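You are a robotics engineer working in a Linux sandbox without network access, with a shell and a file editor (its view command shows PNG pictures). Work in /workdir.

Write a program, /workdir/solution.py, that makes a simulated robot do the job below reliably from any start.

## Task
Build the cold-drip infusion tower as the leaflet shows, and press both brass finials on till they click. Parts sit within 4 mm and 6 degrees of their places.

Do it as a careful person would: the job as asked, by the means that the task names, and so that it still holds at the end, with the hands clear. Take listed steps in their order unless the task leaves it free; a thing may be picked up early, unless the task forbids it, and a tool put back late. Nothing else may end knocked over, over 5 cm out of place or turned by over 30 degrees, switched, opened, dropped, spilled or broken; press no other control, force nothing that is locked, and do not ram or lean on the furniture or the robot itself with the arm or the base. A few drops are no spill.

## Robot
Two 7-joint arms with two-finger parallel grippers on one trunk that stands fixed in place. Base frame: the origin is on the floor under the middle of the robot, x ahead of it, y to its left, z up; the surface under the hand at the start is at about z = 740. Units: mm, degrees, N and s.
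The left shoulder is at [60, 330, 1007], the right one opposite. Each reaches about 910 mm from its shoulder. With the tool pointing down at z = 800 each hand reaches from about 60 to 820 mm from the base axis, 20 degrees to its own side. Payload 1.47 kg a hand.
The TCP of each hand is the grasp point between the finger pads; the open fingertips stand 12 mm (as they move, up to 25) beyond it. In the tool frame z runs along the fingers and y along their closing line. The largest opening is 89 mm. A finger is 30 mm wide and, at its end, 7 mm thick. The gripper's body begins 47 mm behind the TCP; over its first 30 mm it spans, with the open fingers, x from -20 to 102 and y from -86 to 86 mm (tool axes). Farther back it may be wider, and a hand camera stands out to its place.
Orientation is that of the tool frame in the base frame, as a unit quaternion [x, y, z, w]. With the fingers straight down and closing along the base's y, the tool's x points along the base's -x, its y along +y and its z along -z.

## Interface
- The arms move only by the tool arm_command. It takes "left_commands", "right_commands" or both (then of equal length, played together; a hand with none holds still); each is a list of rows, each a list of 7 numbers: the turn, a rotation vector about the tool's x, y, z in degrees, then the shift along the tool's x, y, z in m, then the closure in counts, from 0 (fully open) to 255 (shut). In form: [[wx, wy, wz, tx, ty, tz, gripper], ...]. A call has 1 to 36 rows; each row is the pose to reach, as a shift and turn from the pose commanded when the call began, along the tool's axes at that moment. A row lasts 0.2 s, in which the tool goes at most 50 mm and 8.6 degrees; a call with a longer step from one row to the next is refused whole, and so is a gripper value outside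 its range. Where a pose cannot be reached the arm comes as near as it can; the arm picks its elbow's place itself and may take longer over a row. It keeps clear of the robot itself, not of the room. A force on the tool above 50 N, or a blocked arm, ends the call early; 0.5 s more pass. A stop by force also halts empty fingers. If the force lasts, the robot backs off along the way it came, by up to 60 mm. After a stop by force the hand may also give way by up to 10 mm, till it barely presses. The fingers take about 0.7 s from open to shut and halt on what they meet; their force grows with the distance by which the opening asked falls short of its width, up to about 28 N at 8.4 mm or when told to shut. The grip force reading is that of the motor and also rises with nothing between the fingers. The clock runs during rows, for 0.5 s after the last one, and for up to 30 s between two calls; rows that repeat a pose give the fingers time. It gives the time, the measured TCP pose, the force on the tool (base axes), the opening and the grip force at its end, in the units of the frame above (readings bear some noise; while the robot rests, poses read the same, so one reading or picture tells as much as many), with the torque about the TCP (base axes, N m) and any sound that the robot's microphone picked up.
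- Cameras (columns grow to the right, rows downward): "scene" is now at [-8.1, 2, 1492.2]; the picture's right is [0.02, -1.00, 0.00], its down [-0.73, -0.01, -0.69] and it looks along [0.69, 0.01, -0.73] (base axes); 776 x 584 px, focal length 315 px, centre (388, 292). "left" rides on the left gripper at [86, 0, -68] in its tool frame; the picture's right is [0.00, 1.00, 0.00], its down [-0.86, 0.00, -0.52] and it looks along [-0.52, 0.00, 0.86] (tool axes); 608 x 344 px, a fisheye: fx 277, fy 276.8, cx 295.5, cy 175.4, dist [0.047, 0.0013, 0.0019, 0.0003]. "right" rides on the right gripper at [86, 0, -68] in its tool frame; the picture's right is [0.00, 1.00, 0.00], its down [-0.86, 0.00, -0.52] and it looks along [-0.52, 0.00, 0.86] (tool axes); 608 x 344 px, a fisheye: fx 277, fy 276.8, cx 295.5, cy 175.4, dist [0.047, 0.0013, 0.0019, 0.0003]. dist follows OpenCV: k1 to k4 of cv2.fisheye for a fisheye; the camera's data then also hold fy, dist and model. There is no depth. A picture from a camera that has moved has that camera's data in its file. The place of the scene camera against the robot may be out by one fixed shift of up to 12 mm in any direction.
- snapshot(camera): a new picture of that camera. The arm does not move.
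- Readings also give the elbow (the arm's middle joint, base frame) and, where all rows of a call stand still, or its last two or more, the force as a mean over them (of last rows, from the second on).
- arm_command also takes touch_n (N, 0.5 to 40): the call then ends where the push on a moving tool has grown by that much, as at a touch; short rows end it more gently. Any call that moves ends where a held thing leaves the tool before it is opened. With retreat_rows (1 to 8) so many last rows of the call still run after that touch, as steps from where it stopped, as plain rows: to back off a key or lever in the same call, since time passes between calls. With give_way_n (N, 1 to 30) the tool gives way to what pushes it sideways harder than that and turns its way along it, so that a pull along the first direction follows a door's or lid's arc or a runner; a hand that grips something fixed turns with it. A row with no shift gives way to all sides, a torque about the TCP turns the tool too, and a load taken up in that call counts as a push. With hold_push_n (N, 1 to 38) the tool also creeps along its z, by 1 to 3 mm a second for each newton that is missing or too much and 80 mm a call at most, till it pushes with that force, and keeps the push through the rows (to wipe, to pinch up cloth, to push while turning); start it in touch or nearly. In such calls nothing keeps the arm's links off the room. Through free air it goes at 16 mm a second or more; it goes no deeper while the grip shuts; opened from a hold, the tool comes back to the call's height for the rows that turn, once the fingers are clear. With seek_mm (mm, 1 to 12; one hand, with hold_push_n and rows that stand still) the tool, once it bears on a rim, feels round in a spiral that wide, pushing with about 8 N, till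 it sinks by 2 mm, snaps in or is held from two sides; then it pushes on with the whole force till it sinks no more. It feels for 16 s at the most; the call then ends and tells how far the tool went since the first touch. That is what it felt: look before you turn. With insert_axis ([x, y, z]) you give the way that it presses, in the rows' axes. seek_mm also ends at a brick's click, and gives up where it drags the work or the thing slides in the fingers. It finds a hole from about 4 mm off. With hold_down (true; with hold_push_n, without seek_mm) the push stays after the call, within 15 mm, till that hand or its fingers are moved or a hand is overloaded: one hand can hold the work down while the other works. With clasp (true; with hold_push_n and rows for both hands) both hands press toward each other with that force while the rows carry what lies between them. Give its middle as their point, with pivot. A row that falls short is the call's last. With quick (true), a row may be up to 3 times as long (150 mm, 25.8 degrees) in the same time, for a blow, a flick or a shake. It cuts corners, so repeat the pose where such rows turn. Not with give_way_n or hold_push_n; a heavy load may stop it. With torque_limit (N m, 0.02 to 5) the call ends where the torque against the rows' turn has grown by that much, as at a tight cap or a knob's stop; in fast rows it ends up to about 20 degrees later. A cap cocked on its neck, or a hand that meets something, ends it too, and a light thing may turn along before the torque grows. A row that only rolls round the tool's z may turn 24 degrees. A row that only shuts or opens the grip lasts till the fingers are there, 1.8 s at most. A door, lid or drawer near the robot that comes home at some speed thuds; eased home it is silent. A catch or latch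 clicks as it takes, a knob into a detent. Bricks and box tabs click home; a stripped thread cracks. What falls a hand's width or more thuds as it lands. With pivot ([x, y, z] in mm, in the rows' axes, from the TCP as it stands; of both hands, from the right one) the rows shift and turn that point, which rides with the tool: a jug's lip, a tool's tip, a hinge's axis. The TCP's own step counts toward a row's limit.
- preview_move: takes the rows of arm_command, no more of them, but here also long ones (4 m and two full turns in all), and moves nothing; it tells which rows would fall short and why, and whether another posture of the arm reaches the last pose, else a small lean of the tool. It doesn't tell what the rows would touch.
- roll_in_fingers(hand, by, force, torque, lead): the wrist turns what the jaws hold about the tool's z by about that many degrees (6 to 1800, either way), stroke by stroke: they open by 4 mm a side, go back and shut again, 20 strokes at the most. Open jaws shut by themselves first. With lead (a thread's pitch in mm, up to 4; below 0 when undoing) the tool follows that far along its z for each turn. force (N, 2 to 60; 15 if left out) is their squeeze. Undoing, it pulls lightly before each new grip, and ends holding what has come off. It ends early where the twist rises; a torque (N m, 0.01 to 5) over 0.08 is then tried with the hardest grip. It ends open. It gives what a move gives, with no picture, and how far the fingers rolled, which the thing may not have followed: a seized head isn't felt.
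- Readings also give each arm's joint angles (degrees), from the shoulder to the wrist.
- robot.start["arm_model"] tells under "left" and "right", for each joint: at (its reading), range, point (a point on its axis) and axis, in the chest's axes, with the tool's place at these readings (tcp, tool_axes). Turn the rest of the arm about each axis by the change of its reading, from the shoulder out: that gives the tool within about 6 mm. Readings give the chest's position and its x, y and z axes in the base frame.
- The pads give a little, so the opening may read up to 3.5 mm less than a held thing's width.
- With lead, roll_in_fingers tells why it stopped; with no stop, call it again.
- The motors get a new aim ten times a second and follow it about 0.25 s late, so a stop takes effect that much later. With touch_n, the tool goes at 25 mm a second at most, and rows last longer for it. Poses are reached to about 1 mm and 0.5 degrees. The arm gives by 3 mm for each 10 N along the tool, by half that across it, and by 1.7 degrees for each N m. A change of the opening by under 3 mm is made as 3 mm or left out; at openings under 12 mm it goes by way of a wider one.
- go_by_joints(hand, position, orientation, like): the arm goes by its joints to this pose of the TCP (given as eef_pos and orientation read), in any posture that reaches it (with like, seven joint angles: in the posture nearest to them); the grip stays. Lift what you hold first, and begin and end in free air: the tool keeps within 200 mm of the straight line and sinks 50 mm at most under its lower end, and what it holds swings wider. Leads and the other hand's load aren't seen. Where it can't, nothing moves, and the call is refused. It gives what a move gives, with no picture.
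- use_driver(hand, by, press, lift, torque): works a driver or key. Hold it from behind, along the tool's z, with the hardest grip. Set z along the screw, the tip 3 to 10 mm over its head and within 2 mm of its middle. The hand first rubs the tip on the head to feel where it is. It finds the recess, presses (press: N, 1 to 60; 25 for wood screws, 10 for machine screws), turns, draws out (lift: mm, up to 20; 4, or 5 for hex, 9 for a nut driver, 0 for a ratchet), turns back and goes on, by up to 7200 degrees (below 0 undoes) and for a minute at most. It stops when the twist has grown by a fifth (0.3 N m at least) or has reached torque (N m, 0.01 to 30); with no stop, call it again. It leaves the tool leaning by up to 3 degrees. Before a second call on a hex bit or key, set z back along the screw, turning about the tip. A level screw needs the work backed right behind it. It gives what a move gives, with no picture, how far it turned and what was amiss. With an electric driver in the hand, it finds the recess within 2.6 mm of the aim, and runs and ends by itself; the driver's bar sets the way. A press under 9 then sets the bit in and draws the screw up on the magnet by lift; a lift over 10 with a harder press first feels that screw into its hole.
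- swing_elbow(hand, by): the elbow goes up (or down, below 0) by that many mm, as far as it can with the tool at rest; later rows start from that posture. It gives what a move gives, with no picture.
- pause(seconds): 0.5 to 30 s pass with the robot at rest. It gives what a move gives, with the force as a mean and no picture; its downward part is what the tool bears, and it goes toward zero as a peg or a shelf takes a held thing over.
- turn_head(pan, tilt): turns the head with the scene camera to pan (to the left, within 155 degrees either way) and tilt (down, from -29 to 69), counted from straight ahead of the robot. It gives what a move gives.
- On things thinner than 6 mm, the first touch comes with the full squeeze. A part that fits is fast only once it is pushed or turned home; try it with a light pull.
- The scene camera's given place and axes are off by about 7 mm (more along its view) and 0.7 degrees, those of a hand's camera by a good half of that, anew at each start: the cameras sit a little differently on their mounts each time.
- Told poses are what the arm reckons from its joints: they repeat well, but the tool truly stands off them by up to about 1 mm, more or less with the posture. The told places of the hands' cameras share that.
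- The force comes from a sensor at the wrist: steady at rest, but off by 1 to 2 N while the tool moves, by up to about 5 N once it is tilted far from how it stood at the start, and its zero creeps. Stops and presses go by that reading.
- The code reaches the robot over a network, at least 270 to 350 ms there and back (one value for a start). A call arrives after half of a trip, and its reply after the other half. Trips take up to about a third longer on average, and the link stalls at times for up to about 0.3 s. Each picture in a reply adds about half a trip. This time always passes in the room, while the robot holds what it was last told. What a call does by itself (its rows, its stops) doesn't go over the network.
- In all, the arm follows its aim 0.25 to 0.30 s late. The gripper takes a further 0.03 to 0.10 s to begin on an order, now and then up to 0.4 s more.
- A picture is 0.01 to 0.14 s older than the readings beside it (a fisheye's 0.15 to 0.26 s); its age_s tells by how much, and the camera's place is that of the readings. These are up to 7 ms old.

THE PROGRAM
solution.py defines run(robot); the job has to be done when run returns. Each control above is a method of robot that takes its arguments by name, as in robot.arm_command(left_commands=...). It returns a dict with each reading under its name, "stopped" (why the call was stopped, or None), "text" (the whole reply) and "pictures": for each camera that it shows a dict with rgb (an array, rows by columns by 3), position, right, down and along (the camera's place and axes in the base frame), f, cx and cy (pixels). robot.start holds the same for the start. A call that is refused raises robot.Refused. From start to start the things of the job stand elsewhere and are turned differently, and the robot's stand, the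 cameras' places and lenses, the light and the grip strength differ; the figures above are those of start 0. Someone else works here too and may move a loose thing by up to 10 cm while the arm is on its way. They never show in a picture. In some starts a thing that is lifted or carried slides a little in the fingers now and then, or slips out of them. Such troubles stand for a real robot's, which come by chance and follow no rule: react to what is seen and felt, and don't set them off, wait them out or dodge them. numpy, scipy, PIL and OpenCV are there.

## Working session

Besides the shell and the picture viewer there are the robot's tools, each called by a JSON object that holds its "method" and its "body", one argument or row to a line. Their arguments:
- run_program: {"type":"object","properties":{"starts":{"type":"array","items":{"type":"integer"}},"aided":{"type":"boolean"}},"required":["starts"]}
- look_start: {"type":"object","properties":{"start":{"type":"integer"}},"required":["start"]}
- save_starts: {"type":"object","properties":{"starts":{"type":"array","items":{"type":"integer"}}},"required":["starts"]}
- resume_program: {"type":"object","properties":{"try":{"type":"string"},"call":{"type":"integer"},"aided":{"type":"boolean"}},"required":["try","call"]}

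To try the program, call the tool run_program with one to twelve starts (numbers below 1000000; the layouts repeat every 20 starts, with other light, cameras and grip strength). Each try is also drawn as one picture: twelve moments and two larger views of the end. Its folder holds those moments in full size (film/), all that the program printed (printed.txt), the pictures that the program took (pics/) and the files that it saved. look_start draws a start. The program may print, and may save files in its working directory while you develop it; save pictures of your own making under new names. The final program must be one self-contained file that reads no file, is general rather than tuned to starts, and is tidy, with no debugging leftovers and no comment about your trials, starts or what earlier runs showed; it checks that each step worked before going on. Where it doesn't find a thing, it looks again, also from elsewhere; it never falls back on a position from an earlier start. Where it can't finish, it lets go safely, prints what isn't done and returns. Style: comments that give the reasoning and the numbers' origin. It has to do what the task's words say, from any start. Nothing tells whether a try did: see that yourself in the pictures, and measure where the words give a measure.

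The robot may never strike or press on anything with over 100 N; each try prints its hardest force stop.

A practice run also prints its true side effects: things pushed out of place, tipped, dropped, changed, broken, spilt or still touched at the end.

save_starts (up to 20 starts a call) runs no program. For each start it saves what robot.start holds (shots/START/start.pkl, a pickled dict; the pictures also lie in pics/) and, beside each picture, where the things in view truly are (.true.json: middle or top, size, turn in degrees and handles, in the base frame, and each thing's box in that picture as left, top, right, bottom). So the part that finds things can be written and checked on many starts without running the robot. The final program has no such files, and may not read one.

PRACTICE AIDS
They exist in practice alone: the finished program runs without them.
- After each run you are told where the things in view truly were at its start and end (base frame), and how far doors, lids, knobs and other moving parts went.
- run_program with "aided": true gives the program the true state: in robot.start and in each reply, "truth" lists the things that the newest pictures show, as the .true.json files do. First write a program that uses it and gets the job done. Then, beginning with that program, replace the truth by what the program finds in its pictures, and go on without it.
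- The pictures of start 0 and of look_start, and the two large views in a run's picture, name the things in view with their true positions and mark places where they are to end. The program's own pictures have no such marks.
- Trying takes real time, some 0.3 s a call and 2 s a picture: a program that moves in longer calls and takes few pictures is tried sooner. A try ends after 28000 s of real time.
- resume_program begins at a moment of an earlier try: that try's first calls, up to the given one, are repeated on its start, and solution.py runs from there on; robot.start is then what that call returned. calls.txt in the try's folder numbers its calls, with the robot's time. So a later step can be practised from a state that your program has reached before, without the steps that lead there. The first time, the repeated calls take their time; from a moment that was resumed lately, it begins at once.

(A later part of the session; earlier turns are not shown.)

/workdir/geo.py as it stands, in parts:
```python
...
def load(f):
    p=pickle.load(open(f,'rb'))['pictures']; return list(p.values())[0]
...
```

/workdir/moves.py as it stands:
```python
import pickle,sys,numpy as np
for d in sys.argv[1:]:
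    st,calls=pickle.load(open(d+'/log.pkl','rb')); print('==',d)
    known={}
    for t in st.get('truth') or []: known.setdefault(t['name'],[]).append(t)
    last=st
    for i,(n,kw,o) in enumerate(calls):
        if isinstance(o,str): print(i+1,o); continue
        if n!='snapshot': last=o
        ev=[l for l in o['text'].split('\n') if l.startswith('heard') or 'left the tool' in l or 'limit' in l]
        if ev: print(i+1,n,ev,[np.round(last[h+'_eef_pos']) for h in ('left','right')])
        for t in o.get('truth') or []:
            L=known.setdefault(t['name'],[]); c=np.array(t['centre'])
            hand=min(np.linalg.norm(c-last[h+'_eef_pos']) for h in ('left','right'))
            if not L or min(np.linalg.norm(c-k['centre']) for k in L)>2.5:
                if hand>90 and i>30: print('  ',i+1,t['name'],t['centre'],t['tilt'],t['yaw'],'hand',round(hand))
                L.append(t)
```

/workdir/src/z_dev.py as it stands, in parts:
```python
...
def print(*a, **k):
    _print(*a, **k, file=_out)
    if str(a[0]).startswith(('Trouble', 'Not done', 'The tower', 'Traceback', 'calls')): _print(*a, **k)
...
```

```bash
cd /workdir && grep -n "" runs/023_start76/dev.txt | cut -c1-220 | awk 'NR>=214' | head -120; head -20 runs/023_start76/dev.txt | cut -c1-200; python3 moves.py runs/023_start76 | cut -c1-220 | tail -50
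```

```text
214:   held 0.55 [-0.  -1.1  0.2  0.8  0.8 -0.4] before err[ 0.2 -0.6 -3.5] lean 0.2/2 after err[-0.1 -1.5 -2.6] lean 1.3/2
215:   base 0.55 err[-0.7 -1.3 -0. ] lean 0.0/0 dyaw -0.2
216:   on ring shelf 0.6 err[-3.1 -1.6 -0. ] lean 0.0/0 dyaw 1.0
217:   over (0, 0) [ 0.1  0.9 -0.3] 
218:   down -3.5 False [0.4 0.2 4.5] 22.8 []
219:   held 0.71 [-0.   0.5  0.1  0.5  0.1 -0.9] before err[ 0.2 -1.2 -2.8] lean 0.5/2 after err[-0.6 -1.5 -2.4] lean 1.0/2
220:   short -2.9
221:   set finial 0.58 [ 0.8  0.5  0.   0.6  0.7 -1. ] err[-2.4 -0.9 -0.5] lean 0.9/0
222:PRESS right 15.0 [45  0] [ 38. -19.  10. 117.   3.  82.   2.] call 329
223:   base 0.09 err[  8.7 -22.2  -0. ] lean 0.0/0 dyaw 13.7
224:   on ring shelf 0.17 err[12.7  0.9 11. ] lean 0.0/12 dyaw -5.5
225:Trouble: the ring shelf does not show where it stood.
226:  base [np.float64(0.5176737657256956), np.float64(0.4514198151401226)] err[-0.3 -0.8  0. ] lean 0.0/0 dyaw 0.6
227:   base 0.62 err[-0.5 -0.4 -0. ] lean 0.0/0 dyaw 0.4
228:   set long post 0.85 [-0.2 -0.1  0.1 -0.1 -0.1  1.5] err[-0.1 -0.3  1. ] lean 0.2/0
229:   set long post 0.55 [-0.9  1.1 -0.  -2.1 -0.4  0.6] err[-0.4 -0.2  0.1] lean 1.5/0
230:   set ring shelf 0.51 [ 0.4 -0.1  0.3  0.7  0.2  0.9] err[-0.1 -0.8  0.9] lean 0.4/0 dyaw 0.2
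231:   set infusion chamber 0.46 [-0.5  0.9 -0.  -1.7 -1.7  2.1] err[-0.  -1.   2.1] lean 1.1/0
232:   set short post 0.64 [ 3.  -3.6 -0.1 -0.7 -1.2  2.3] err[-0.5 -0.4  1.7] lean 4.6/4
233:   set short post 0.16 [ 2.2  3.1  0.  -4.5  2.1  0.4] err[-9.3 38.6 -0.2] lean 3.8/0 (old)
234:   set ring shelf 0.11 [-1.4  0.7 -3.3 -2.3 -0.6  1. ] err[ 3.4 22.5 12. ] lean 1.5/12 dyaw -22.7
235:   set finial 0.16 [ 1.2  0.7  0.  -2.2  0.9 -0.5] err[-15.9  10.1   0.1] lean 1.4/0 (old)
236:   set finial 0.07 [ 0.2 -0.1  0.  -0.8 -1.8  1.5] err[-10.9  36.3   2. ] lean 0.2/0 (old)
237:  survey ring shelf [0.09, 0.08, 0.08] [] err[ 197.4 -510.3 -148. ] lean 0.0/0 dyaw 88.7 (old)
238:  survey short post [0.1, 0.09, 0.09] [] err[ 122.7 -503.4 -145.5] lean 0.6/1 (old)
239:  survey wooden lid [0.49, 0.22, 0.21] [True] err[ 0.6 -0.5  0.7] lean 0.0/0
240:  survey finial [0.2, 0.2, 0.15] [] err[ 175.2 -418.4  -19.5] lean 0.0/89 (old)
241:  survey finial [0.2, 0.15, 0.13] [] err[ 131.9 -428.3  -24.6] lean 88.6/89 (old)
242:  survey drip reservoir [0.2, 0.05, 0.03] [True] err[ 0.4 -0.5  0.7] lean 0.1/0
243:PICK short post right 47.0 [30  0] [-33.  19.  10. 107.  -4.  53. -51.] call 365
244:   look 0.38 moved [-122.3 -121.   -35.9] True err[  21.4 -606.4 -220.4] lean 119.6/1 (old)
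245:SPOT inf inf [[  0.    0.    1. ]
246: [302.5  -0.1 900. ]]
247:Trouble: no grasp brings the short post to its place.
248:    route left 2 short [0.0, 0.0] ends [25.  16.4] tried 27
249:  base [np.float64(0.4209436845126336), np.float64(0.4155493646670694)] err[-0.4 -0.2  0. ] lean 0.0/0 dyaw 0.9
250:   base 0.59 err[-0.4  0.1  0. ] lean 0.0/0 dyaw 0.4
251:   set long post 0.69 [ 0.3 -0.3 -0.1 -0.1 -0.2  1.9] err[-0.4 -0.5  1.4] lean 0.4/0
252:   set long post 0.57 [-0.3  0.1  0.  -0.6 -0.   1.4] err[-0.4 -0.2  0.9] lean 0.4/0
253:   set ring shelf 0.48 [ 0.2  0.  -0.   0.7  0.3  1.7] err[ 0.1 -0.3  1.7] lean 0.2/0 dyaw -0.1
254:   set infusion chamber 0.37 [ 0.2  0.5 -0.5 -1.7 -0.7  1.7] err[-0.1 -0.1  1.7] lean 0.5/0
255:   set short post 0.33 [ 1.6 -2.7  0.1 -1.  -2.   2.7] err[0.1 0.2 2.1] lean 3.2/4
256:   set short post 0.08 [-1.7 -0.2  0.1  1.6 -1.9  0.7] err[-6.1 37.5  0.1] lean 1.7/0 (old)
257:   set ring shelf 0.09 [-2.2 -1.7 -0.7 -1.8 -3.1 -0.4] err[ 4.1 21.4 10.6] lean 2.8/12 dyaw -20.9
258:   set finial 0.15 [-5.3  4.1 -0.1  1.6 -3.6  3.1] err[-9.7  5.9  3.5] lean 6.7/0 (old)
259:   set finial 0.09 [ 2.5  4.6 -0.2 -1.5  3.4  5.8] err[-6.  42.   6.3] lean 5.3/0 (old)
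260:  survey ring shelf [0.09, 0.08, 0.08] [] err[ -15.8 -557.6 -148. ] lean 0.0/0 dyaw -87.6 (old)
261:  survey short post [0.1, 0.09, 0.09] [] err[ 143.4 -608.9 -196.2] lean 89.8/1 (old)
262:  survey wooden lid [0.48, 0.22, 0.18] [True] err[ 1.1 -0.2  0.6] lean 0.1/0
263:  survey finial [0.16, 0.14, 0.14] [] err[ 135.8 -351.8  -19.5] lean 0.0/89 (old)
264:  survey finial [0.13, 0.13, 0.13] [] err[ 121.5 -404.     8.4] lean 89.1/89 (old)
265:  survey drip reservoir [0.18, 0.08, 0.06] [True] err[ 0.5 -0.2  0.8] lean 0.5/0
266:SPOT inf inf [[  0.    0.    1. ]
267: [302.6   0.4 900. ]]
268:Trouble: no grasp brings the short post to its place.
269:  base [np.float64(0.4845703632833429), np.float64(0.43165000016171534)] err[-0.3 -0.7  0. ] lean 0.0/0 dyaw 0.6
270:   base 0.61 err[-0.6 -0.   0. ] lean 0.0/0 dyaw 0.4
271:   set long post 0.69 [ 0.2 -0.2 -0.1  0.   0.2  2.1] err[-0.2 -0.2  1.6] lean 0.2/0
272:   set long post 0.37 [-0.   0.2 -0.  -1.4  0.5  1.4] err[-1.2 -0.1  0.9] lean 0.2/0
273:   set ring shelf 0.42 [ 1.1 -0.4  0.2  0.7  0.4  0.9] err[-0.1 -0.3  0.9] lean 1.2/0 dyaw 0.1
274:   set infusion chamber 0.38 [ 0.3  1.9 -0.  -3.5  0.   2.2] err[-0.7  0.6  2.2] lean 1.9/0
275:   set short post 0.25 [ 0.2 -0.4 -0.2 -1.4 -2.1  2.4] err[1.6 0.6 1.9] lean 0.5/4
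276:   set short post 0.09 [-3.8  0.1 -0.1 -1.2 -5.   2.2] err[-9.1 36.7  1.6] lean 3.8/0 (old)
277:   set ring shelf 0.11 [ 0.4  0.3 -0.6 -2.8 -0.9 -0.8] err[ 3.7 23.3 10.2] lean 0.5/12 dyaw -20.8
278:   set finial 0.14 [-3.7 -8.9 -0.1  1.6 -1.3 -4.5] err[-12.9   8.5  -4.2] lean 9.6/0 (old)
279:   set finial 0.23 [ 1.2  0.2  0.   0.2 -0.1 -0.7] err[-6.7 38.8 -0.2] lean 1.2/0 (old)
280:  survey ring shelf [0.1, 0.09, 0.09] [] err[ -26.7 -566.8 -148. ] lean 0.0/0 dyaw 81.2 (old)
281:  survey short post [0.1, 0.1, 0.09] [] err[ 105.4 -514.4 -196.3] lean 89.2/1 (old)
282:  survey short post [0.1, 0.09, 0.09] [] err[ 162.1 -539.8 -196.1] lean 90.6/1 (old)
283:  survey wooden lid [0.54, 0.23, 0.22] [True] err[ 1.2 -1.1  0.7] lean 0.1/0
284:  survey finial [0.19, 0.19, 0.17] [] err[ 128.2 -351.4   -2.5] lean 88.4/89 (old)
285:  survey finial [0.17, 0.17, 0.17] [] err[ 125.6 -422.   -19.5] lean 0.0/89 (old)
286:  survey drip reservoir [0.28, 0.11, 0.04] [True] err[ 0.4 -0.2  0.7] lean 0.3/0
287:SPOT 342.48545360753076 342.48545360753076 [[  0.    0.    1. ]
288: [425.9 -33.6 900. ]]
289:PICK short post right 342.0 [ 0. 60.] [-21.  31.  10. 104. -47.  52. -66.] call 430
290:   look 0.41 moved [-141.8  -71.2   71.5] True err[  41.3 -593.  -163.6] lean 5.2/1 (old)
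291:PICK short post right 44.0 [285   0] [-47.  16.  10. 106.  -6.  62.  41.] call 433
292:    route right 2 short [0.0, 0.0] ends [14.1 20.1] tried 9
293:   look 0.52 moved [124.   11.6 -40.2] True err[ 165.3 -581.3 -203.9] lean 146.4/1 (old)
294:SPOT 794.239548116071 479.7705921587557 [[  0.2  -1.    0. ]
295: [431.8 326.8 750.9]]
296:PICK short post right 460.0 [180. -55.] [-20.  20.  10. 121. -55.  47. 121.] call 437
297:   look 0.64 moved [-86.8 -95.   30.3] True err[  39.6 -591.3 -205. ] lean 133.4/1 (old)
298:SPOT inf 397.9549104657852 [[  0.9  -0.3   0. ]
299: [355.4 216.2 750.9]]
300:PICK short post right 378.0 [  1. 130.] [-52.  18.  10. 117.   0.  46.  82.] call 440
301:    route right 2 short [0.0, 0.0] ends [25.  10.8] tried 13
302:   look 0.21 moved [  7.8   7.9 -10.5] True err[  47.4 -583.4 -215.5] lean 143.4/1 (old)
303:Trouble: the short post is not where it was seen.
304:Not done: short post, short post, ring shelf, finial, finial, drip reservoir, wooden lid.
305:calls 445 cpu 1292
  base [np.float64(0.8640753568255186), np.float64(0.8494281414740891)] err[-0.2 -0.7 -0. ] lean 0.0/0 dyaw -0.0
  survey ring shelf [0.69, 0.67, 0.08] [True] err[-0.1  0.7  0. ] lean 0.0/0 dyaw 0.2
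  survey ring shelf [0.67, 0.08, 0.07] [True] err[-0.2  0.9  0. ] lean 0.0/0 dyaw -0.4
  survey long post [0.51, 0.46, 0.15] [True] err[-0.1 -0.4  0.5] lean 0.3/0
  survey long post [0.46, 0.15, 0.13] [True] err[0.2 0.6 0.5] lean 0.4/0
  survey short post [0.44, 0.42, 0.1] [True] err[ 0.7 -0.3  0.5] lean 0.4/0
  survey short post [0.42, 0.1, 0.1] [True] err[-0.   0.1  0.5] lean 0.2/0
  survey wooden lid [0.49, 0.21, 0.2] [True] err[ 0.9 -1.1  0.6] lean 0.2/0
  survey finial [0.36, 0.34, 0.34] [True] err[ 0.6 -0.3  0.3] lean 88.9/89
  survey finial [0.34, 0.34, 0.33] [True] err[0.3 1.  0.2] lean 89.2/89
  survey steel filter [0.38, 0.08, 0.07] [True] err[1.2 0.1 0. ] lean 0.2/0
  survey infusion chamber [0.34, 0.09, 0.09] [True] err[ 0.7 -0.9  0. ] lean 0.1/0
  survey drip reservoir [0.3, 0.06, 0.06] [True] err[0.6 0.  0.7] lean 0.1/0
  survey catch flask [0.2, 0.09, 0.09] [True] err[ 0.4 -1.2 -0.1] lean 0.2/0
PICK catch flask right 116.0 [15  0] [  4. -16.  10. 158.   5.  38.  -5.] call 30
   look 0.52 moved [0.  0.8 0. ] False err[ 0.4 -0.4 -0.1] lean 0.6/0
   near 0.52 moved [-0.5  0.2  0. ] err[-0.1 -0.3 -0.1] lean 0.6/0 False
   grip 55.2 [ 0.4 -1.   0.2  0.8  0.8 -0.7]
PLACE 61.0 30 [ 33.   1.  10. 142.  -0.  38.   0.] call 37
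   held 0.55 [-0.2 -1.5 -0.   0.6  1.4 -1.8] before err[-1.   0.2  0.3] lean 0.3/0 after err[ 0.6 -0.1  2.1] lean 1.2/0
== runs/023_start76
223 arm_command ['heard: snap'] [array([ 435.,  -45., 1042.]), array([ 310., -330., 1140.])]
   260 extracts sign [589.0, -595.0, 766.0] 0 -90.0 hand 95
320 REFUSED it found no way there; nothing moved
322 go_by_joints ['heard: pop'] [array([ 261.,  -49., 1045.]), array([ 310., -330., 1140.])]
   322 brass finial [437.0, -47.0, 1005.0] 10 -142.0 hand 180
330 go_by_joints ['heard: thud, thud, thud, thud'] [array([ 311.,  330., 1140.]), array([ 310., -330., 1140.])]
   330 tower base [364.0, -18.0, 753.0] 0 164.0 hand 500
   330 long post [302.0, 0.0, 833.0] 0 -152.0 hand 451
   330 short post [209.0, -95.0, 49.0] 177 123.0 hand 1121
   330 ring shelf [357.0, -41.0, 967.0] 12 -176.0 hand 340
   330 long post [425.0, -35.0, 833.0] 0 -79.0 hand 441
   330 short post [422.0, -36.0, 948.0] 4 -135.0 hand 369
   330 ring shelf [363.0, -17.0, 894.0] 0 164.0 hand 402
   330 infusion chamber [363.0, -17.0, 876.0] 0 -59.0 hand 413
   330 steel filter [364.0, -17.0, 889.0] 0 53.0 hand 405
   330 catch flask [364.0, -18.0, 790.0] 0 174.0 hand 472
   330 brass finial [54.0, 110.0, 156.0] 0 -95.0 hand 1041
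   330 brass finial [51.0, -237.0, 751.0] 88 124.0 hand 477
   369 short post [208.0, -92.0, 49.0] 175 123.0 hand 1121
   435 lime extract bottle [448.0, -640.0, 784.0] 0 -86.0 hand 200
   441 short post [208.0, -89.0, 49.0] 175 122.0 hand 942
   443 raspberry concentrate bottle [358.0, -640.0, 784.0] 0 -83.0 hand 112
```

View /workdir/runs/023_start76/film.png

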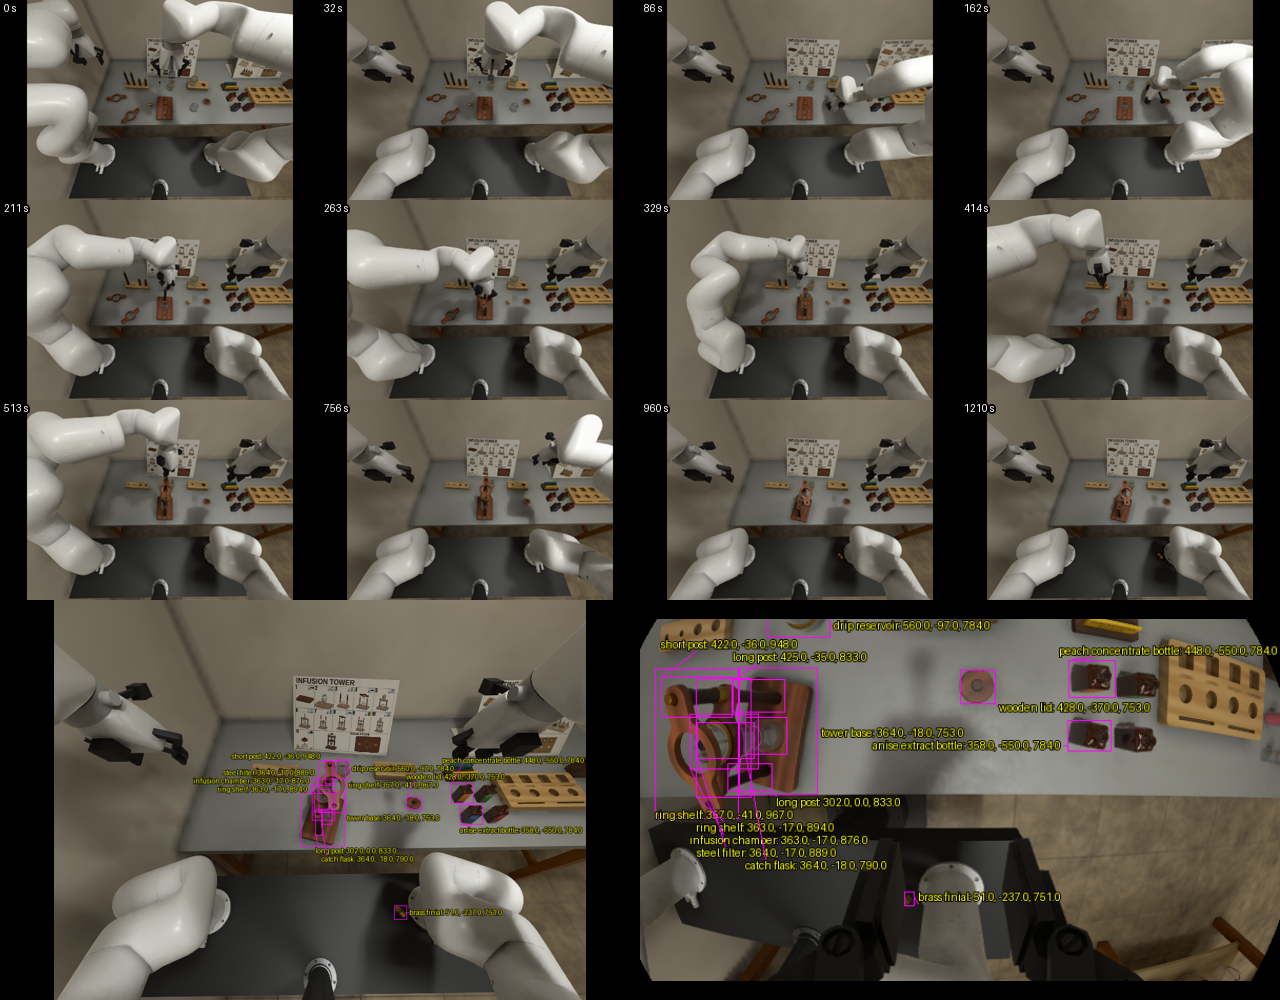

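```bash
cd /workdir && cat > cl.py <<'E'
import pickle,sys,numpy as np
np.set_printoptions(precision=0,suppress=True,linewidth=220)
d=sys.argv[1]; a,b=int(sys.argv[2]),int(sys.argv[3])
st,calls=pickle.load(open(d+'/log.pkl','rb'))
for i,(n,kw,o) in enumerate(calls,1):
    if not a<=i<=b: continue
    if isinstance(o,str): print(i,n,kw.get('hand'),np.array(kw.get('position',0)),np.array(kw.get('like',0)),o); continue
    if n=='snapshot': print(i,n,kw); continue
    h=kw.get('hand') or ('left' if 'left_commands' in kw else 'right')
    tx=[l for l in o['text'].split('\n') if not l.startswith(('left_', 'right_', 'chest', 'head', 'clock', 'stops so', 'left joints', 'right joints')) and 'changed by as much' not in l]
    print(i,n,h,'t',round(o['clock'],1),'like',np.array(kw.get('like',0)),'->',np.array(o[h+'_eef_pos']),np.array(o[h+'_joint angles']),'w',o[h+'_width'],'F',np.array(o[h+'_force']),tx)
E
python3 cl.py runs/023_start76 315 333
```

```text
315 snapshot {'camera': 'left'}
316 arm_command left t 805.5 like 0 -> [395. 180. 767.] [  13.    6.   10.  150.    3.   26. -118.] w 42.3 F [1. 0. 1.] []
317 snapshot {'camera': 'left'}
318 arm_command left t 807.6 like 0 -> [395. 179. 767.] [  13.    6.   10.  150.    3.   26. -118.] w 22.8 F [1. 0. 1.] []
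319 arm_command left t 809.8 like 0 -> [395. 179. 812.] [  13.   -2.   10.  149.    5.   35. -119.] w 22.8 F [1. 0. 0.] []
320 go_by_joints left [ 261.  -48. 1045.] [ 88.   8.  10. 128. -77. 106. 138.] REFUSED it found no way there; nothing moved
321 go_by_joints left t 813.9 like [ 51.   3.  10. 138. -36.  70.  10.] -> [316. 119. 853.] [ 44.   3.  16. 138. -36.  70.   9.] w 22.8 F [0. 0. 0.] []
322 go_by_joints left t 817.6 like [ 88.   8.  10. 128. -77. 106. 138.] -> [ 261.  -49. 1045.] [ 85.   9.  13. 128. -77. 107. 138.] w 22.8 F [0. 0. 0.] ['heard: pop']
323 snapshot {'camera': 'left'}
324 arm_command left t 820.7 like 0 -> [ 290.  -42. 1026.] [ 82.  10.  12. 130. -80. 104. 141.] w 22.8 F [0. 0. 0.] []
325 arm_command left t 824.6 like 0 -> [ 291.  -44. 1009.] [ 82.  14.  12. 129. -80. 105. 144.] w 22.8 F [0. 0. 4.] []
326 snapshot {'camera': 'left'}
327 arm_command left t 827.6 like 0 -> [ 291.  -44. 1009.] [ 82.  14.  12. 129. -80. 105. 144.] w 32.1 F [0. 0. 1.] []
328 arm_command left t 829.7 like 0 -> [ 232.  -57. 1004.] [ 87.  17.  16. 125. -74. 111. 145.] w 32.1 F [0. 0. 1.] []
329 snapshot {'camera': 'left'}
330 go_by_joints left t 834.8 like [-22. -56.  10. 134.  12.  88. -15.] -> [ 311.  330. 1140.] [-22. -56.  10. 134.  12.  88. -14.] w 32.1 F [0. 0. 1.] ['heard: thud, thud, thud, thud']
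331 arm_command right t 836.7 like 0 -> [ 310. -330. 1140.] [-22. -56.  10. 134.  12.  88. -14.] w 60.0 F [0. 0. 0.] []
332 go_by_joints right t 839.9 like [ 38. -19.  10. 117.   3.  82.   2.] -> [ 306.  -41. 1083.] [ 38. -19.   9. 117.   3.  82.   2.] w 60.0 F [0. 0. 0.] []
333 snapshot {'camera': 'right'}
```

```bash
cd /workdir; grep -n "" runs/023_start70/dev.txt | cut -c1-200 | awk 'NR>=125' | head -80; python3 moves.py runs/023_start70 | cut -c1-200 | tail
```

```text
125:PLACE 16.0 240 [ 35.   7.  10. 101.  -1.  72.   6.] call 180
126:    route left 2 short [0.0, 0.0] ends [25.  17.1] tried 19
127:   held 0.79 [ 0.8  0.2 -0.   0.3  0.7 -0.5] before err[-0.4  0.6 -0.1] lean 0.0/1 after err[-0.4 -0.   0.4] lean 0.8/1
128:   base 0.76 err[ 0.8 -1.4  0. ] lean 0.0/0 dyaw -0.4
129:   on ring shelf 0.56 err[ 0.9 -0.5  0. ] lean 0.0/0 dyaw 0.1
130:   over (0, 0) [ 0.2 -0.2  0. ] 
131:   down 0.4 True [-0.2  1.2 -0.2] 21.1 []
132:   set short post 0.71 [-0.4  0.  -0.  -0.3  0.  -0. ] err[ 0.2 -0.6 -0.5] lean 0.4/0
133:PICK ring shelf right 182.0 [-15  30] [ 61.  35.  10. 104.  32.  18. -60.] call 188
134:    route right 2 short [0.0, 0.9] ends [25. 25.] tried 41
135:   look 0.75 moved [ 0.3 -0.2  0. ] False err[-0.2 -0.2  0. ] lean 0.0/0 dyaw -0.3
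136:   near 0.65 moved [-0.  -0.5  0. ] err[-0.3 -0.7  0. ] lean 0.0/0 dyaw -0.4 False
137:   grip 75.1 [ 0.   0.  -0.  -0.   0.7 -0.5]
138:PLACE 25.0 0 [ 21. -13.  10. 126.  32.  51. -66.] call 198
139:    route right 3 short [0.0, 17.3, 0.0] ends [22.3 21. ] tried 65
140:Trouble: the right arm has no clear way.
141:PLACE 38.0 0 [ 61.  36.  10. 104.  34.  17. -62.] call 198
142:   held 0.67 [ 0.2  0.3  0.  -0.3  0.1 -0.4] before err[-0.   0.3 -0.1] lean 0.0/0 dyaw -0.4 after err[ 0.2 -0.1  0.1] lean 0.3/0 dyaw -0.3
143:   over (0, 0) [ 0.8 -0.3 -0.3] 
144:   down 0.3 True [-0.7  0.1 -0.3] 75.1 []
145:   put [-0.2  1.5  0. ] err[-0.5 -0.2  0. ] lean 0.0/0 dyaw -0.5
146:    route right 2 short [2.0, 0.0] ends [25. 25.] tried 50
147:  base [np.float64(0.522350741784995), np.float64(0.4864724586323631)] err[-0.2  0.   0. ] lean 0.0/0 dyaw -0.3
148:   base 0.69 err[ 0.  -0.4  0. ] lean 0.0/0 dyaw -0.3
149:   set long post 0.81 [ 0.3  0.2 -0.1 -0.4  0.1  1.3] err[0.2 0.3 0.8] lean 0.4/0
150:   set long post 0.82 [ 0.3 -0.  -0.   0.1 -0.2  2. ] err[-0.2 -0.1  1.5] lean 0.3/0
151:   set ring shelf 0.58 [-0.7  0.2  0.1 -0.7 -0.2  0.6] err[0.1 0.1 0.6] lean 0.7/0 dyaw 0.1
152:   set infusion chamber 0.56 [-0.3  0.5  0.1 -1.8 -0.3  1.1] err[0.2 0.1 1.1] lean 0.6/0
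153:   set short post 0.64 [-0.1 -0.1 -0.4 -1.2 -0.5  0.8] err[-0.2  0.   0.3] lean 0.1/0
154:   set short post 0.65 [-0.1  0.1  0.7 -0.9 -0.2  0.9] err[ 0.  -0.1  0.4] lean 0.2/0
155:  survey ring shelf [0.75, 0.1, 0.1] [True] err[-0.8 -0.4  0. ] lean 0.0/0 dyaw -0.6
156:  survey wooden lid [0.5, 0.23, 0.18] [True] err[-0.6 -0.1  0.7] lean 0.2/0
157:  survey finial [0.4, 0.39, 0.38] [True] err[ 0.5 -0.7  0.2] lean 88.9/89
158:  survey finial [0.36, 0.35, 0.28] [True] err[-0.9 -0.3  0.2] lean 88.9/89
159:  survey drip reservoir [0.22, 0.07, 0.05] [True] err[-0.1 -0.5 -0.2] lean 0.1/0
160:PICK ring shelf right 218.0 [15 30] [ 56.  43.  10.  87.  31.  42. -89.] call 239
161:    route right 3 short [0.0, 0.0, 0.0] ends [25.  23.3] tried 36
162:   look 0.78 moved [-0.1  0.5  0. ] False err[-0.9  0.1  0. ] lean 0.0/0 dyaw -0.5
163:   near 0.6 moved [ 0.6 -0.5  0. ] err[-0.3 -0.3  0. ] lean 0.0/0 dyaw -0.7 False
164:   grip 75.1 [ 0.1  0.1 -0.2  2.6 -0.6  0.8]
165:PLACE 28.0 0 [ 17.   0.  10. 109.  32.  70. -94.] call 248
166:    route right 4 short [1.6, 0.0, 0.0, 0.0] ends [ 8.5 21. ] tried 56
167:   held 0.66 [-0.8 -0.  -0.6  1.8 -0.2  0.7] before err[ 0.8 -2.   0.2] lean 0.2/0 dyaw 0.0 after err[-0.1 -0.3  0.5] lean 0.8/0 dyaw 0.1
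168:   base 0.79 err[-0.9 -0.6  0. ] lean 0.0/0 dyaw -0.4
169:   on short post 0.47 err[-0.1  0.1 -0.5] lean 0.6/0
170:   on short post 0.51 err[ 0.  -0.1 -0.5] lean 0.5/0
171:   over (0, 0) [ 1.1 -0.5 -0.6] 
172:   down 0.6 True [-0.8 -0.1  0.4] 75.1 []
173:   set ring shelf 0.72 [-0.6  0.1  0.3 -0.5  0.4  0.1] err[-0.2  0.2  0.1] lean 0.6/0 dyaw 0.2
174:PICK finial left 123.0 [ 0. 90.] [ 15.  29.  10. 103.  -8.  49.  70.] call 258
175:   look 0.83 moved [ 1.  -0.2 -0.4] False err[ 1.5 -0.8 -0.2] lean 88.5/89
176:   near 0.87 moved [-0.5 -0.3  0.1] err[ 1.  -1.1 -0. ] lean 88.8/89 False
177:   grip 22.8 [-0.2  0.2 -0.   0.9 -0.   0.2]
178:PLACE 43.0 135 [  -9.   31.   10.   95.   60.  119. -132.] call 266
179:    route left 2 short [0.0, 0.0] ends [25. 25.] tried 13
180:  [refused] go_by_joints it found no way there; nothing moved
181:   held 0.86 [-0.  -0.3  0.1  0.  -0.  -0.4] before err[ 0.1  0.4 -0.2] lean 0.2/2 after err[ 0.4  0.7 -0.2] lean 0.5/2
182:   base 0.18 err[-0.2 -0.6  0. ] lean 0.0/0 dyaw -0.6
183:   on ring shelf 0.78 err[ 1.4  1.3 -0. ] lean 0.0/0 dyaw 0.6
184:   over (0, 0) [0.  0.3 0.4] 
185:   down -0.6 True [-2.3  2.8 -0.2] 22.8 []
186:   set finial 0.7 [ 0.2  0.2  0.  -0.9  0.5 -0.9] err[-0.2  0.1 -0.3] lean 0.3/0
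187:PRESS left 15.0 [330   0] [ 23.  -6.  10. 104.   1.  82.   3.] call 276
188:   base 0.7 err[ 0.8 -1.   0. ] lean 0.0/0 dyaw -0.4
189:   on ring shelf 0.78 err[ 0.8 -1.2  0. ] lean 0.0/0 dyaw 0.3
190:   finial 0.77 err[ 0.2 -0.9  0.2] lean 0.0/0
191:   push 0.5 [0. 0. 0.] []
192:   push 6.1 [ 0.9 -0.6 -0.3] []
193:   push 11.5 [ 0.4 -0.7 -0.6] []
194:   push 16.1 [ 0.2 -0.3 -1.7] ['heard: snap']
195:PICK finial left 129.0 [ 0. 90.] [  4.  -4.  10. 148.   2.  35. -11.] call 288
196:   look 0.84 moved [ 1.1 -0.9 -0.3] False err[ 0.2 -1.2 -0.1] lean 88.4/89
197:   near 0.84 moved [-0.8 -0.1  0.2] err[-0.5 -1.3  0.1] lean 88.7/89 False
198:   grip 22.8 [-0.3  0.1  0.   0.3 -1.2 -0.7]
199:PLACE 47.0 300 [ 69.  30.  10.  97. -79. 111. 130.] call 296
200:    route left 3 short [0.0, 0.0, 10.4] ends [25.  24.3] tried 36
201:Trouble: the left arm has no clear way.
202:PLACE 25.0 0 [  3.  -6.  10. 154.   3.  31. -10.] call 296
203:   held 0.9 [ 0.  -0.2 -0.1 -0.   0.9 -0.2] before err[ 0.  -0.4 -0.3] lean 88.7/89 after err[-0.3 -1.3 -0.1] lean 88.9/89
204:   over (0, 0) [ 0.1 -0.4  0.3] 
== runs/023_start70
   143 concentrates sign [497.0, -495.0, 766.0] 0 -90.0 hand 206
267 REFUSED it found no way there; nothing moved
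286 arm_command ['heard: snap'] [array([ 434.,   79., 1041.]), array([ 310., -330., 1140.])]
```

```bash
cd /workdir && grep -n "" runs/023_start77/dev.txt | cut -c1-200 | grep -v "^[0-9]*:   \(look\|near\|grip\|over\|base\)" | awk -F: '$1>=125' | head -110; python3 moves.py runs/023_start77 | cut -c1-200 | tail -30
```

```text
125:   set ring shelf 0.76 [-0.8 -0.2  0.1 -0.5 -0.5  1.8] err[ 2.1 -2.   1.8] lean 0.9/0 dyaw -0.0
126:PICK finial right 110.0 [ 0. 90.] [ -6.  -0.  10. 143.   2.  37. -84.] call 173
129:PICK finial right 117.0 [-0. 90.] [ -7.  -0.  10. 143.   2.  37. -84.] call 180
131:PICK finial right 124.0 [-0. 90.] [-22.  -0.  10. 143.   3.  37. -97.] call 183
135:PLACE 46.0 195 [ 49.  44.  10.  77. -93. 100. 120.] call 190
136:    route right 2 short [0.0, 0.0] ends [25. 25.] tried 19
137:   held 0.76 [ -0.1 -12.8   0.1   1.1   2.3   0.3] before err[-0.4  0.6 -2.6] lean 0.0/1 after err[-2.6 -0.6 -1.4] lean 12.8/1
139:   on ring shelf 0.72 err[-1.9 -1.6 -0. ] lean 0.0/0 dyaw 0.3
140:PLACE 53.0 195 [  49.   49.   10.   78. -104.  108.  124.] call 193
141:   held 0.8 [-0.  11.9 -0.   0.2 -0.4  1. ] before err[-2.6 -0.7 -1.4] lean 0.1/13 after err[-0.8 -1.6 -0.9] lean 11.8/13
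143:   on ring shelf 0.72 err[-1.6 -1.3 -0. ] lean 0.0/0 dyaw 0.2
144:PLACE 50.0 195 [ 49.  44.  10.  77. -94. 101. 121.] call 195
145:   held 0.79 [-0.1 -2.9  0.2 -0.3 -0.2 -0.2] before err[-0.6 -2.1 -2.2] lean 0.4/1 after err[-0.8 -1.6 -2.6] lean 2.8/1
147:   on ring shelf 0.71 err[-1.8 -1.4 -0. ] lean 0.0/0 dyaw 0.5
149:   down -1.2 True [-0.9  0.1  1.4] 22.8 []
150:   set finial 0.53 [-0.9  0.8 -0.  -0.9 -1.1 -0.2] err[-1.  -0.7  0.3] lean 1.2/0
151:PRESS right 32.0 [30 15] [23. 33. 10. 57. -6. 76.  1.] call 202
152:    route right 2 short [0.0, 0.0] ends [25. 25.] tried 13
154:   on ring shelf 0.75 err[-1.2 -2.6 -0. ] lean 0.0/0 dyaw -0.3
155:   finial 0.54 err[-0.7 -2.4  0.3] lean 0.0/0
156:   push 0.6 [0. 0. 0.] []
157:   push 4.4 [ 0.   0.2 -0.1] []
158:   push 8.6 [ 0.1  0.2 -0.2] []
159:   push 12.9 [ 0.5  0.3 -0.3] []
160:   push 16.6 [ 0.4  0.6 -0.4] []
161:   push 19.0 [-0.4  0.2 -1.2] []
162:   push 22.9 [ 0.3  0.1 -1.3] ['heard: snap']
163:SPOT inf inf [[   0.     0.     1. ]
164: [ 723.2 -111.9  986. ]]
165:Trouble: no grasp brings the finial to its place.
166:    route left 2 short [0.0, 0.0] ends [25.   9.6] tried 37
167:  base [np.float64(0.5191962676946804), np.float64(0.505096020412718)] err[-0.4 -1.5 -0. ] lean 0.0/0 dyaw -0.2
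169:   set long post 0.76 [ 0.7 -0.1 -0.1  0.   0.3  3.2] err[-0.2 -0.6  3.7] lean 0.7/0
170:   set long post 0.69 [ 0.3 -0.1 -0.1  0.7  1.4  3.6] err[-1.4 -1.2  4.1] lean 0.3/0
171:   set ring shelf 0.49 [-1.9 -0.5  0.1  1.  -0.7  0.4] err[ 0.5 -1.8  0.4] lean 2.0/0 dyaw 0.0
172:   set infusion chamber 0.46 [-0.2 -0.2 -0.1  0.4 -0.   1.4] err[-0.5 -1.4  1.4] lean 0.3/0
173:   set short post 0.5 [ 1.4  0.6 -0.1 -1.2  1.1  2. ] err[-0.  -0.5  2.5] lean 1.5/0
174:   set short post 0.58 [ 0.8 -0.2 -0.   0.3 -0.5  1.1] err[-0.3 -1.2  1.6] lean 0.8/0
175:   set ring shelf 0.58 [-0.1 -0.1  0.2  1.  -0.4  0.8] err[-0.7 -1.8  0.8] lean 0.2/0 dyaw 0.2
176:   set finial 0.48 [ 0.9 -2.   0.   1.5 -0.5 -0.4] err[-0.3 -0.8  1.1] lean 2.2/0
177:  survey wooden lid [0.61, 0.23, 0.22] [True] err[-1.1 -1.   0.7] lean 0.1/0
178:  survey finial [0.17, 0.17, 0.16] [] err[ 0.2 -2.2  0.3] lean 88.8/89
179:  survey drip reservoir [0.26, 0.07, 0.05] [True] err[-0.9 -0.7 -0.3] lean 0.5/0
180:PICK finial left 136.0 [ 0. 90.] [ 22.   9.  10. 131.  -1.  40. -94.] call 250
184:PLACE 135.0 255 [  47.   50.   10.   67. -105.   77.  117.] call 259
185:    route left 2 short [0.0, 0.0] ends [25. 25.] tried 21
186:   held 0.81 [-0.  -0.5  0.1 -0.2  0.5 -0.1] before err[ 0.9  1.3 -0.2] lean 0.0/1 after err[ 0.9  0.8 -0.4] lean 0.4/1
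188:   on ring shelf 0.74 err[-2.  0. -0.] lean 0.0/0 dyaw -0.6
190:   down -1.0 False [-0.2  1.5  5.2] 22.8 []
191:   held 0.8 [ 0.   0.5  0.  -0.2 -0.1  0. ] before err[ 0.3  0.8 -0.5] lean 0.4/2 after err[ 0.4  0.9 -0.7] lean 0.6/2
192:   short -1.2
193:   set finial 0.69 [ 1.4  0.4 -0.  -0.6 -2.  -2.3] err[ 0.5  1.5 -1.8] lean 1.5/0
194:PRESS right 47.0 [15 30] [11. 22. 10. 80. -8. 48.  8.] call 268
195:    route left 2 short [0.0, 0.0] ends [15.5 25. ] tried 13
197:   on ring shelf 0.69 err[-1.8 -1.6 -0. ] lean 0.0/0 dyaw -0.6
198:   finial 0.57 err[-1.2 -1.5  0.3] lean 0.0/0
199:   push 1.1 [0. 0. 0.] []
200:   push 4.4 [ 0.4  0.3 -0.1] []
201:   push 7.0 [ 0.   0.1 -0.2] []
202:   push 10.6 [ 0.   0.2 -0.3] []
203:   push 14.5 [ 0.1  0.4 -0.4] []
204:   push 17.7 [ 0.1  0.4 -0.7] []
205:   push 21.1 [ 0.4  0.  -1.4] ['heard: snap']
206:PICK drip reservoir right 76.0 [345  20] [ 26.   8.  10. 127. -30.  36.  74.] call 285
207:    route right 2 short [0.0, 0.0] ends [25. 25.] tried 9
211:PLACE 34.0 255 [ 19.  22.  10.  76. -13.  65.  28.] call 293
212:    route right 2 short [0.0, 0.0] ends [25. 21.] tried 15
213:   held 0.65 [-0.1  0.1 -0.  -6.5  2.1 19.5] before err[-1.8  1.  23. ] lean 0.3/0 after err[-1.  -1.   2.4] lean 0.1/0
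215:   on ring shelf 0.19 err[-12.2  -8.1  -0. ] lean 0.0/3 dyaw -1.1
216:Trouble: the ring shelf does not show where it stood.
217:PLACE 25.0 90 [ 13.   6.  10. 129.  26.  36. -72.] call 296
218:   held 0.59 [ 0.1 -0.3  0.  -0.8 -0.8  0.4] before err[ 1.1 -0.7  2.4] lean 0.3/0 after err[ 0.1 -1.2  1.8] lean 0.5/0
220:   down 1.6 True [0.1 0.4 0.3] 50.9 []
221:   put [0.2 0.4 0. ] err[-0.  -1.5 -0.2] lean 0.5/0
222:  base [np.float64(0.5249946400471965), np.float64(0.5358529543661563)] err[-0.3 -1.4 -0. ] lean 0.0/0 dyaw -0.1
224:   set long post 0.67 [ 3.6  0.3 -1.5 -0.4  0.6  2.9] err[-0.3 -0.6  2.2] lean 3.6/3
225:   set long post 0.69 [ 2.  -0.1 -0.1  0.7  0.1  3.1] err[-1.5 -1.2  2.5] lean 2.0/3
226:   set ring shelf 0.42 [ 0.8 -0.3  0.1  1.1 -6.4  0.8] err[-0.7 -1.5  0.8] lean 0.8/3 dyaw 0.1
227:   set infusion chamber 0.28 [-2.2  2.5 -0.  -4.4 -4.4  0. ] err[-2.1 -5.1 -0.1] lean 3.3/3
228:   set short post 0.4 [ 3.9 -1.3  0.1 -0.2 -6.6  1.8] err[ 1.2 -0.9  1.2] lean 4.1/3
229:   set short post 0.39 [ 5.6  2.2 -0.  -1.1 -5.  -9.5] err[ -0.6  -0.3 -10.2] lean 6.0/3
230:   set ring shelf 0.19 [ 4.  -3.  -0.6  0.1 -0.7  0.1] err[-8.6 -7.6  0.1] lean 5.0/3 dyaw -0.6
231:   set finial 0.12 [-4.8 -1.9  0.1  1.1 -4.3 -1.5] err[-8.5 -5.5 -0. ] lean 5.2/3
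232:   set finial 0.14 [-3.4  4.1 -0.1 -2.9 -5.1 -5.5] err[-5.5 -7.5 -4. ] lean 5.3/3
233:  survey ring shelf [0.1, 0.09, 0.09] [] err[ 223.6 -235.6 -148. ] lean 0.0/3 dyaw -4.4 (old)
234:  survey wooden lid [0.56, 0.22, 0.21] [True] err[-1.1 -0.7  0.6] lean 0.2/0
235:  survey finial [0.16, 0.15, 0.15] [] err[ 247.6 -240.4    0.4] lean 89.3/89 (old)
236:  survey finial [0.15, 0.14, 0.14] [] err[ 242.9 -150.7    5.5] lean 0.0/89 (old)
237:  survey drip reservoir [0.3, 0.08, 0.07] [True] err[-0.9 -1.8 -0.3] lean 0.4/0
238:SPOT inf inf [[  0.    0.    1. ]
239: [688.4 -59.  972. ]]
240:Trouble: no grasp brings the ring shelf to its place.
241:  base [np.float64(0.5159805549420876), np.float64(0.47199078808969963)] err[-0.6 -1.4  0. ] lean 0.0/0 dyaw 0.1
243:   set long post 0.6 [ 4.1  0.2  0.6 -0.1  1.   3.6] err[ 0.1 -0.2  2.9] lean 4.1/3
244:   set long post 0.6 [2.9 0.3 0.1 0.5 1.1 3.9] err[-1.3 -0.6  3.3] lean 2.9/3
245:   set ring shelf 0.4 [ 0.6 -0.4 -0.3  1.7 -6.4  1. ] err[-0.8 -1.1  1. ] lean 0.7/3 dyaw -0.3
246:   set infusion chamber 0.25 [-0.3 -0.3  0.2 -1.3 -1.4 -1. ] err[-3.5 -5.3 -1. ] lean 0.4/3
247:   set short post 0.25 [-5.1  3.8 -0.1 -2.  -8.9  2.5] err[-4.2 -1.6  1.7] lean 6.3/3
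248:   set short post 0.27 [-6.7 -1.2  0.1  0.5 -9.9  2.3] err[-4.1 -4.   1.5] lean 6.8/3
249:   set ring shelf 0.19 [ 2.   0.9  0.2 -2.6 -0.6 -0.5] err[-7.4 -9.6 -0.5] lean 2.1/3 dyaw 0.3
250:   set finial 0.13 [-0.7 -2.2  0.  -1.4 -3.  -4.3] err[-6.8 -9.1 -2.8] lean 2.4/3
251:   set finial 0.19 [-0.4  2.5 -0.1 -2.5  0.3 -0.3] err[ -7.9 -10.7   1.2] lean 2.5/3
252:  survey ring shelf [0.1, 0.09, 0.08] [] err[-186.1 -508.3 -198. ] lean 0.0/0 dyaw -35.3 (old)
253:  survey short post [0.1, 0.09, 0.09] [] err[-115.3 -520.9 -146.5] lean 0.1/2 (old)
254:  survey short post [0.09, 0.09, 0.09] [] err[-343.2 -345.1 -160.5] lean 0.3/2 (old)
255:  survey wooden lid [0.59, 0.24, 0.23] [True] err[-1.3 -1.1  0.6] lean 0.1/0
256:  survey finial [0.2, 0.19, 0.17] [] err[ 254.9 -167.8    5.5] lean 0.0/89 (old)
257:  survey finial [0.19, 0.17, 0.17] [] err[ 246.  -244.8    0.4] lean 89.0/89 (old)
258:  survey drip reservoir [0.23, 0.09, 0.08] [True] err[-1.  -1.5 -0.3] lean 0.4/0
259:PICK short post right 57.0 [210  10] [-26. -10.  10. 144.  -7.  52. 138.] call 366
== runs/023_start77
   40 infusion tower leaflet [946.0, -126.0, 873.0] 0 -81.0 hand 277
   178 brass finial [448.0, -409.0, 751.0] 89 172.0 hand 108
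   214 ring shelf [690.0, -56.0, 978.0] 0 -56.0 hand 92
   214 short post [725.0, -109.0, 948.0] 0 -138.0 hand 159
215 arm_command ['heard: snap'] [array([ 309.,  330., 1140.]), array([ 658.,   -2., 1044.])]
283 arm_command ['heard: snap'] [array([ 310.,  330., 1140.]), array([ 724., -111., 1045.])]
   295 long post [656.0, -2.0, 833.0] 3 -78.0 hand 261
   295 short post [661.0, 1.0, 948.0] 3 -47.0 hand 152
   295 ring shelf [698.0, -51.0, 978.0] 2 -56.0 hand 117
   295 long post [727.0, -108.0, 833.0] 2 -92.0 hand 268
   295 short post [731.0, -105.0, 948.0] 3 -138.0 hand 164
   295 ring shelf [693.0, -53.0, 894.0] 3 123.0 hand 197
   295 infusion chamber [693.0, -53.0, 876.0] 3 -82.0 hand 215
   295 steel filter [694.0, -53.0, 889.0] 3 -78.0 hand 202
   295 brass finial [733.0, -103.0, 1001.0] 3 108.0 hand 123
   295 brass finial [663.0, 3.0, 1001.0] 3 53.0 hand 107
   368 raspberry concentrate bottle [508.0, -640.0, 784.0] 0 -83.0 hand 239
```

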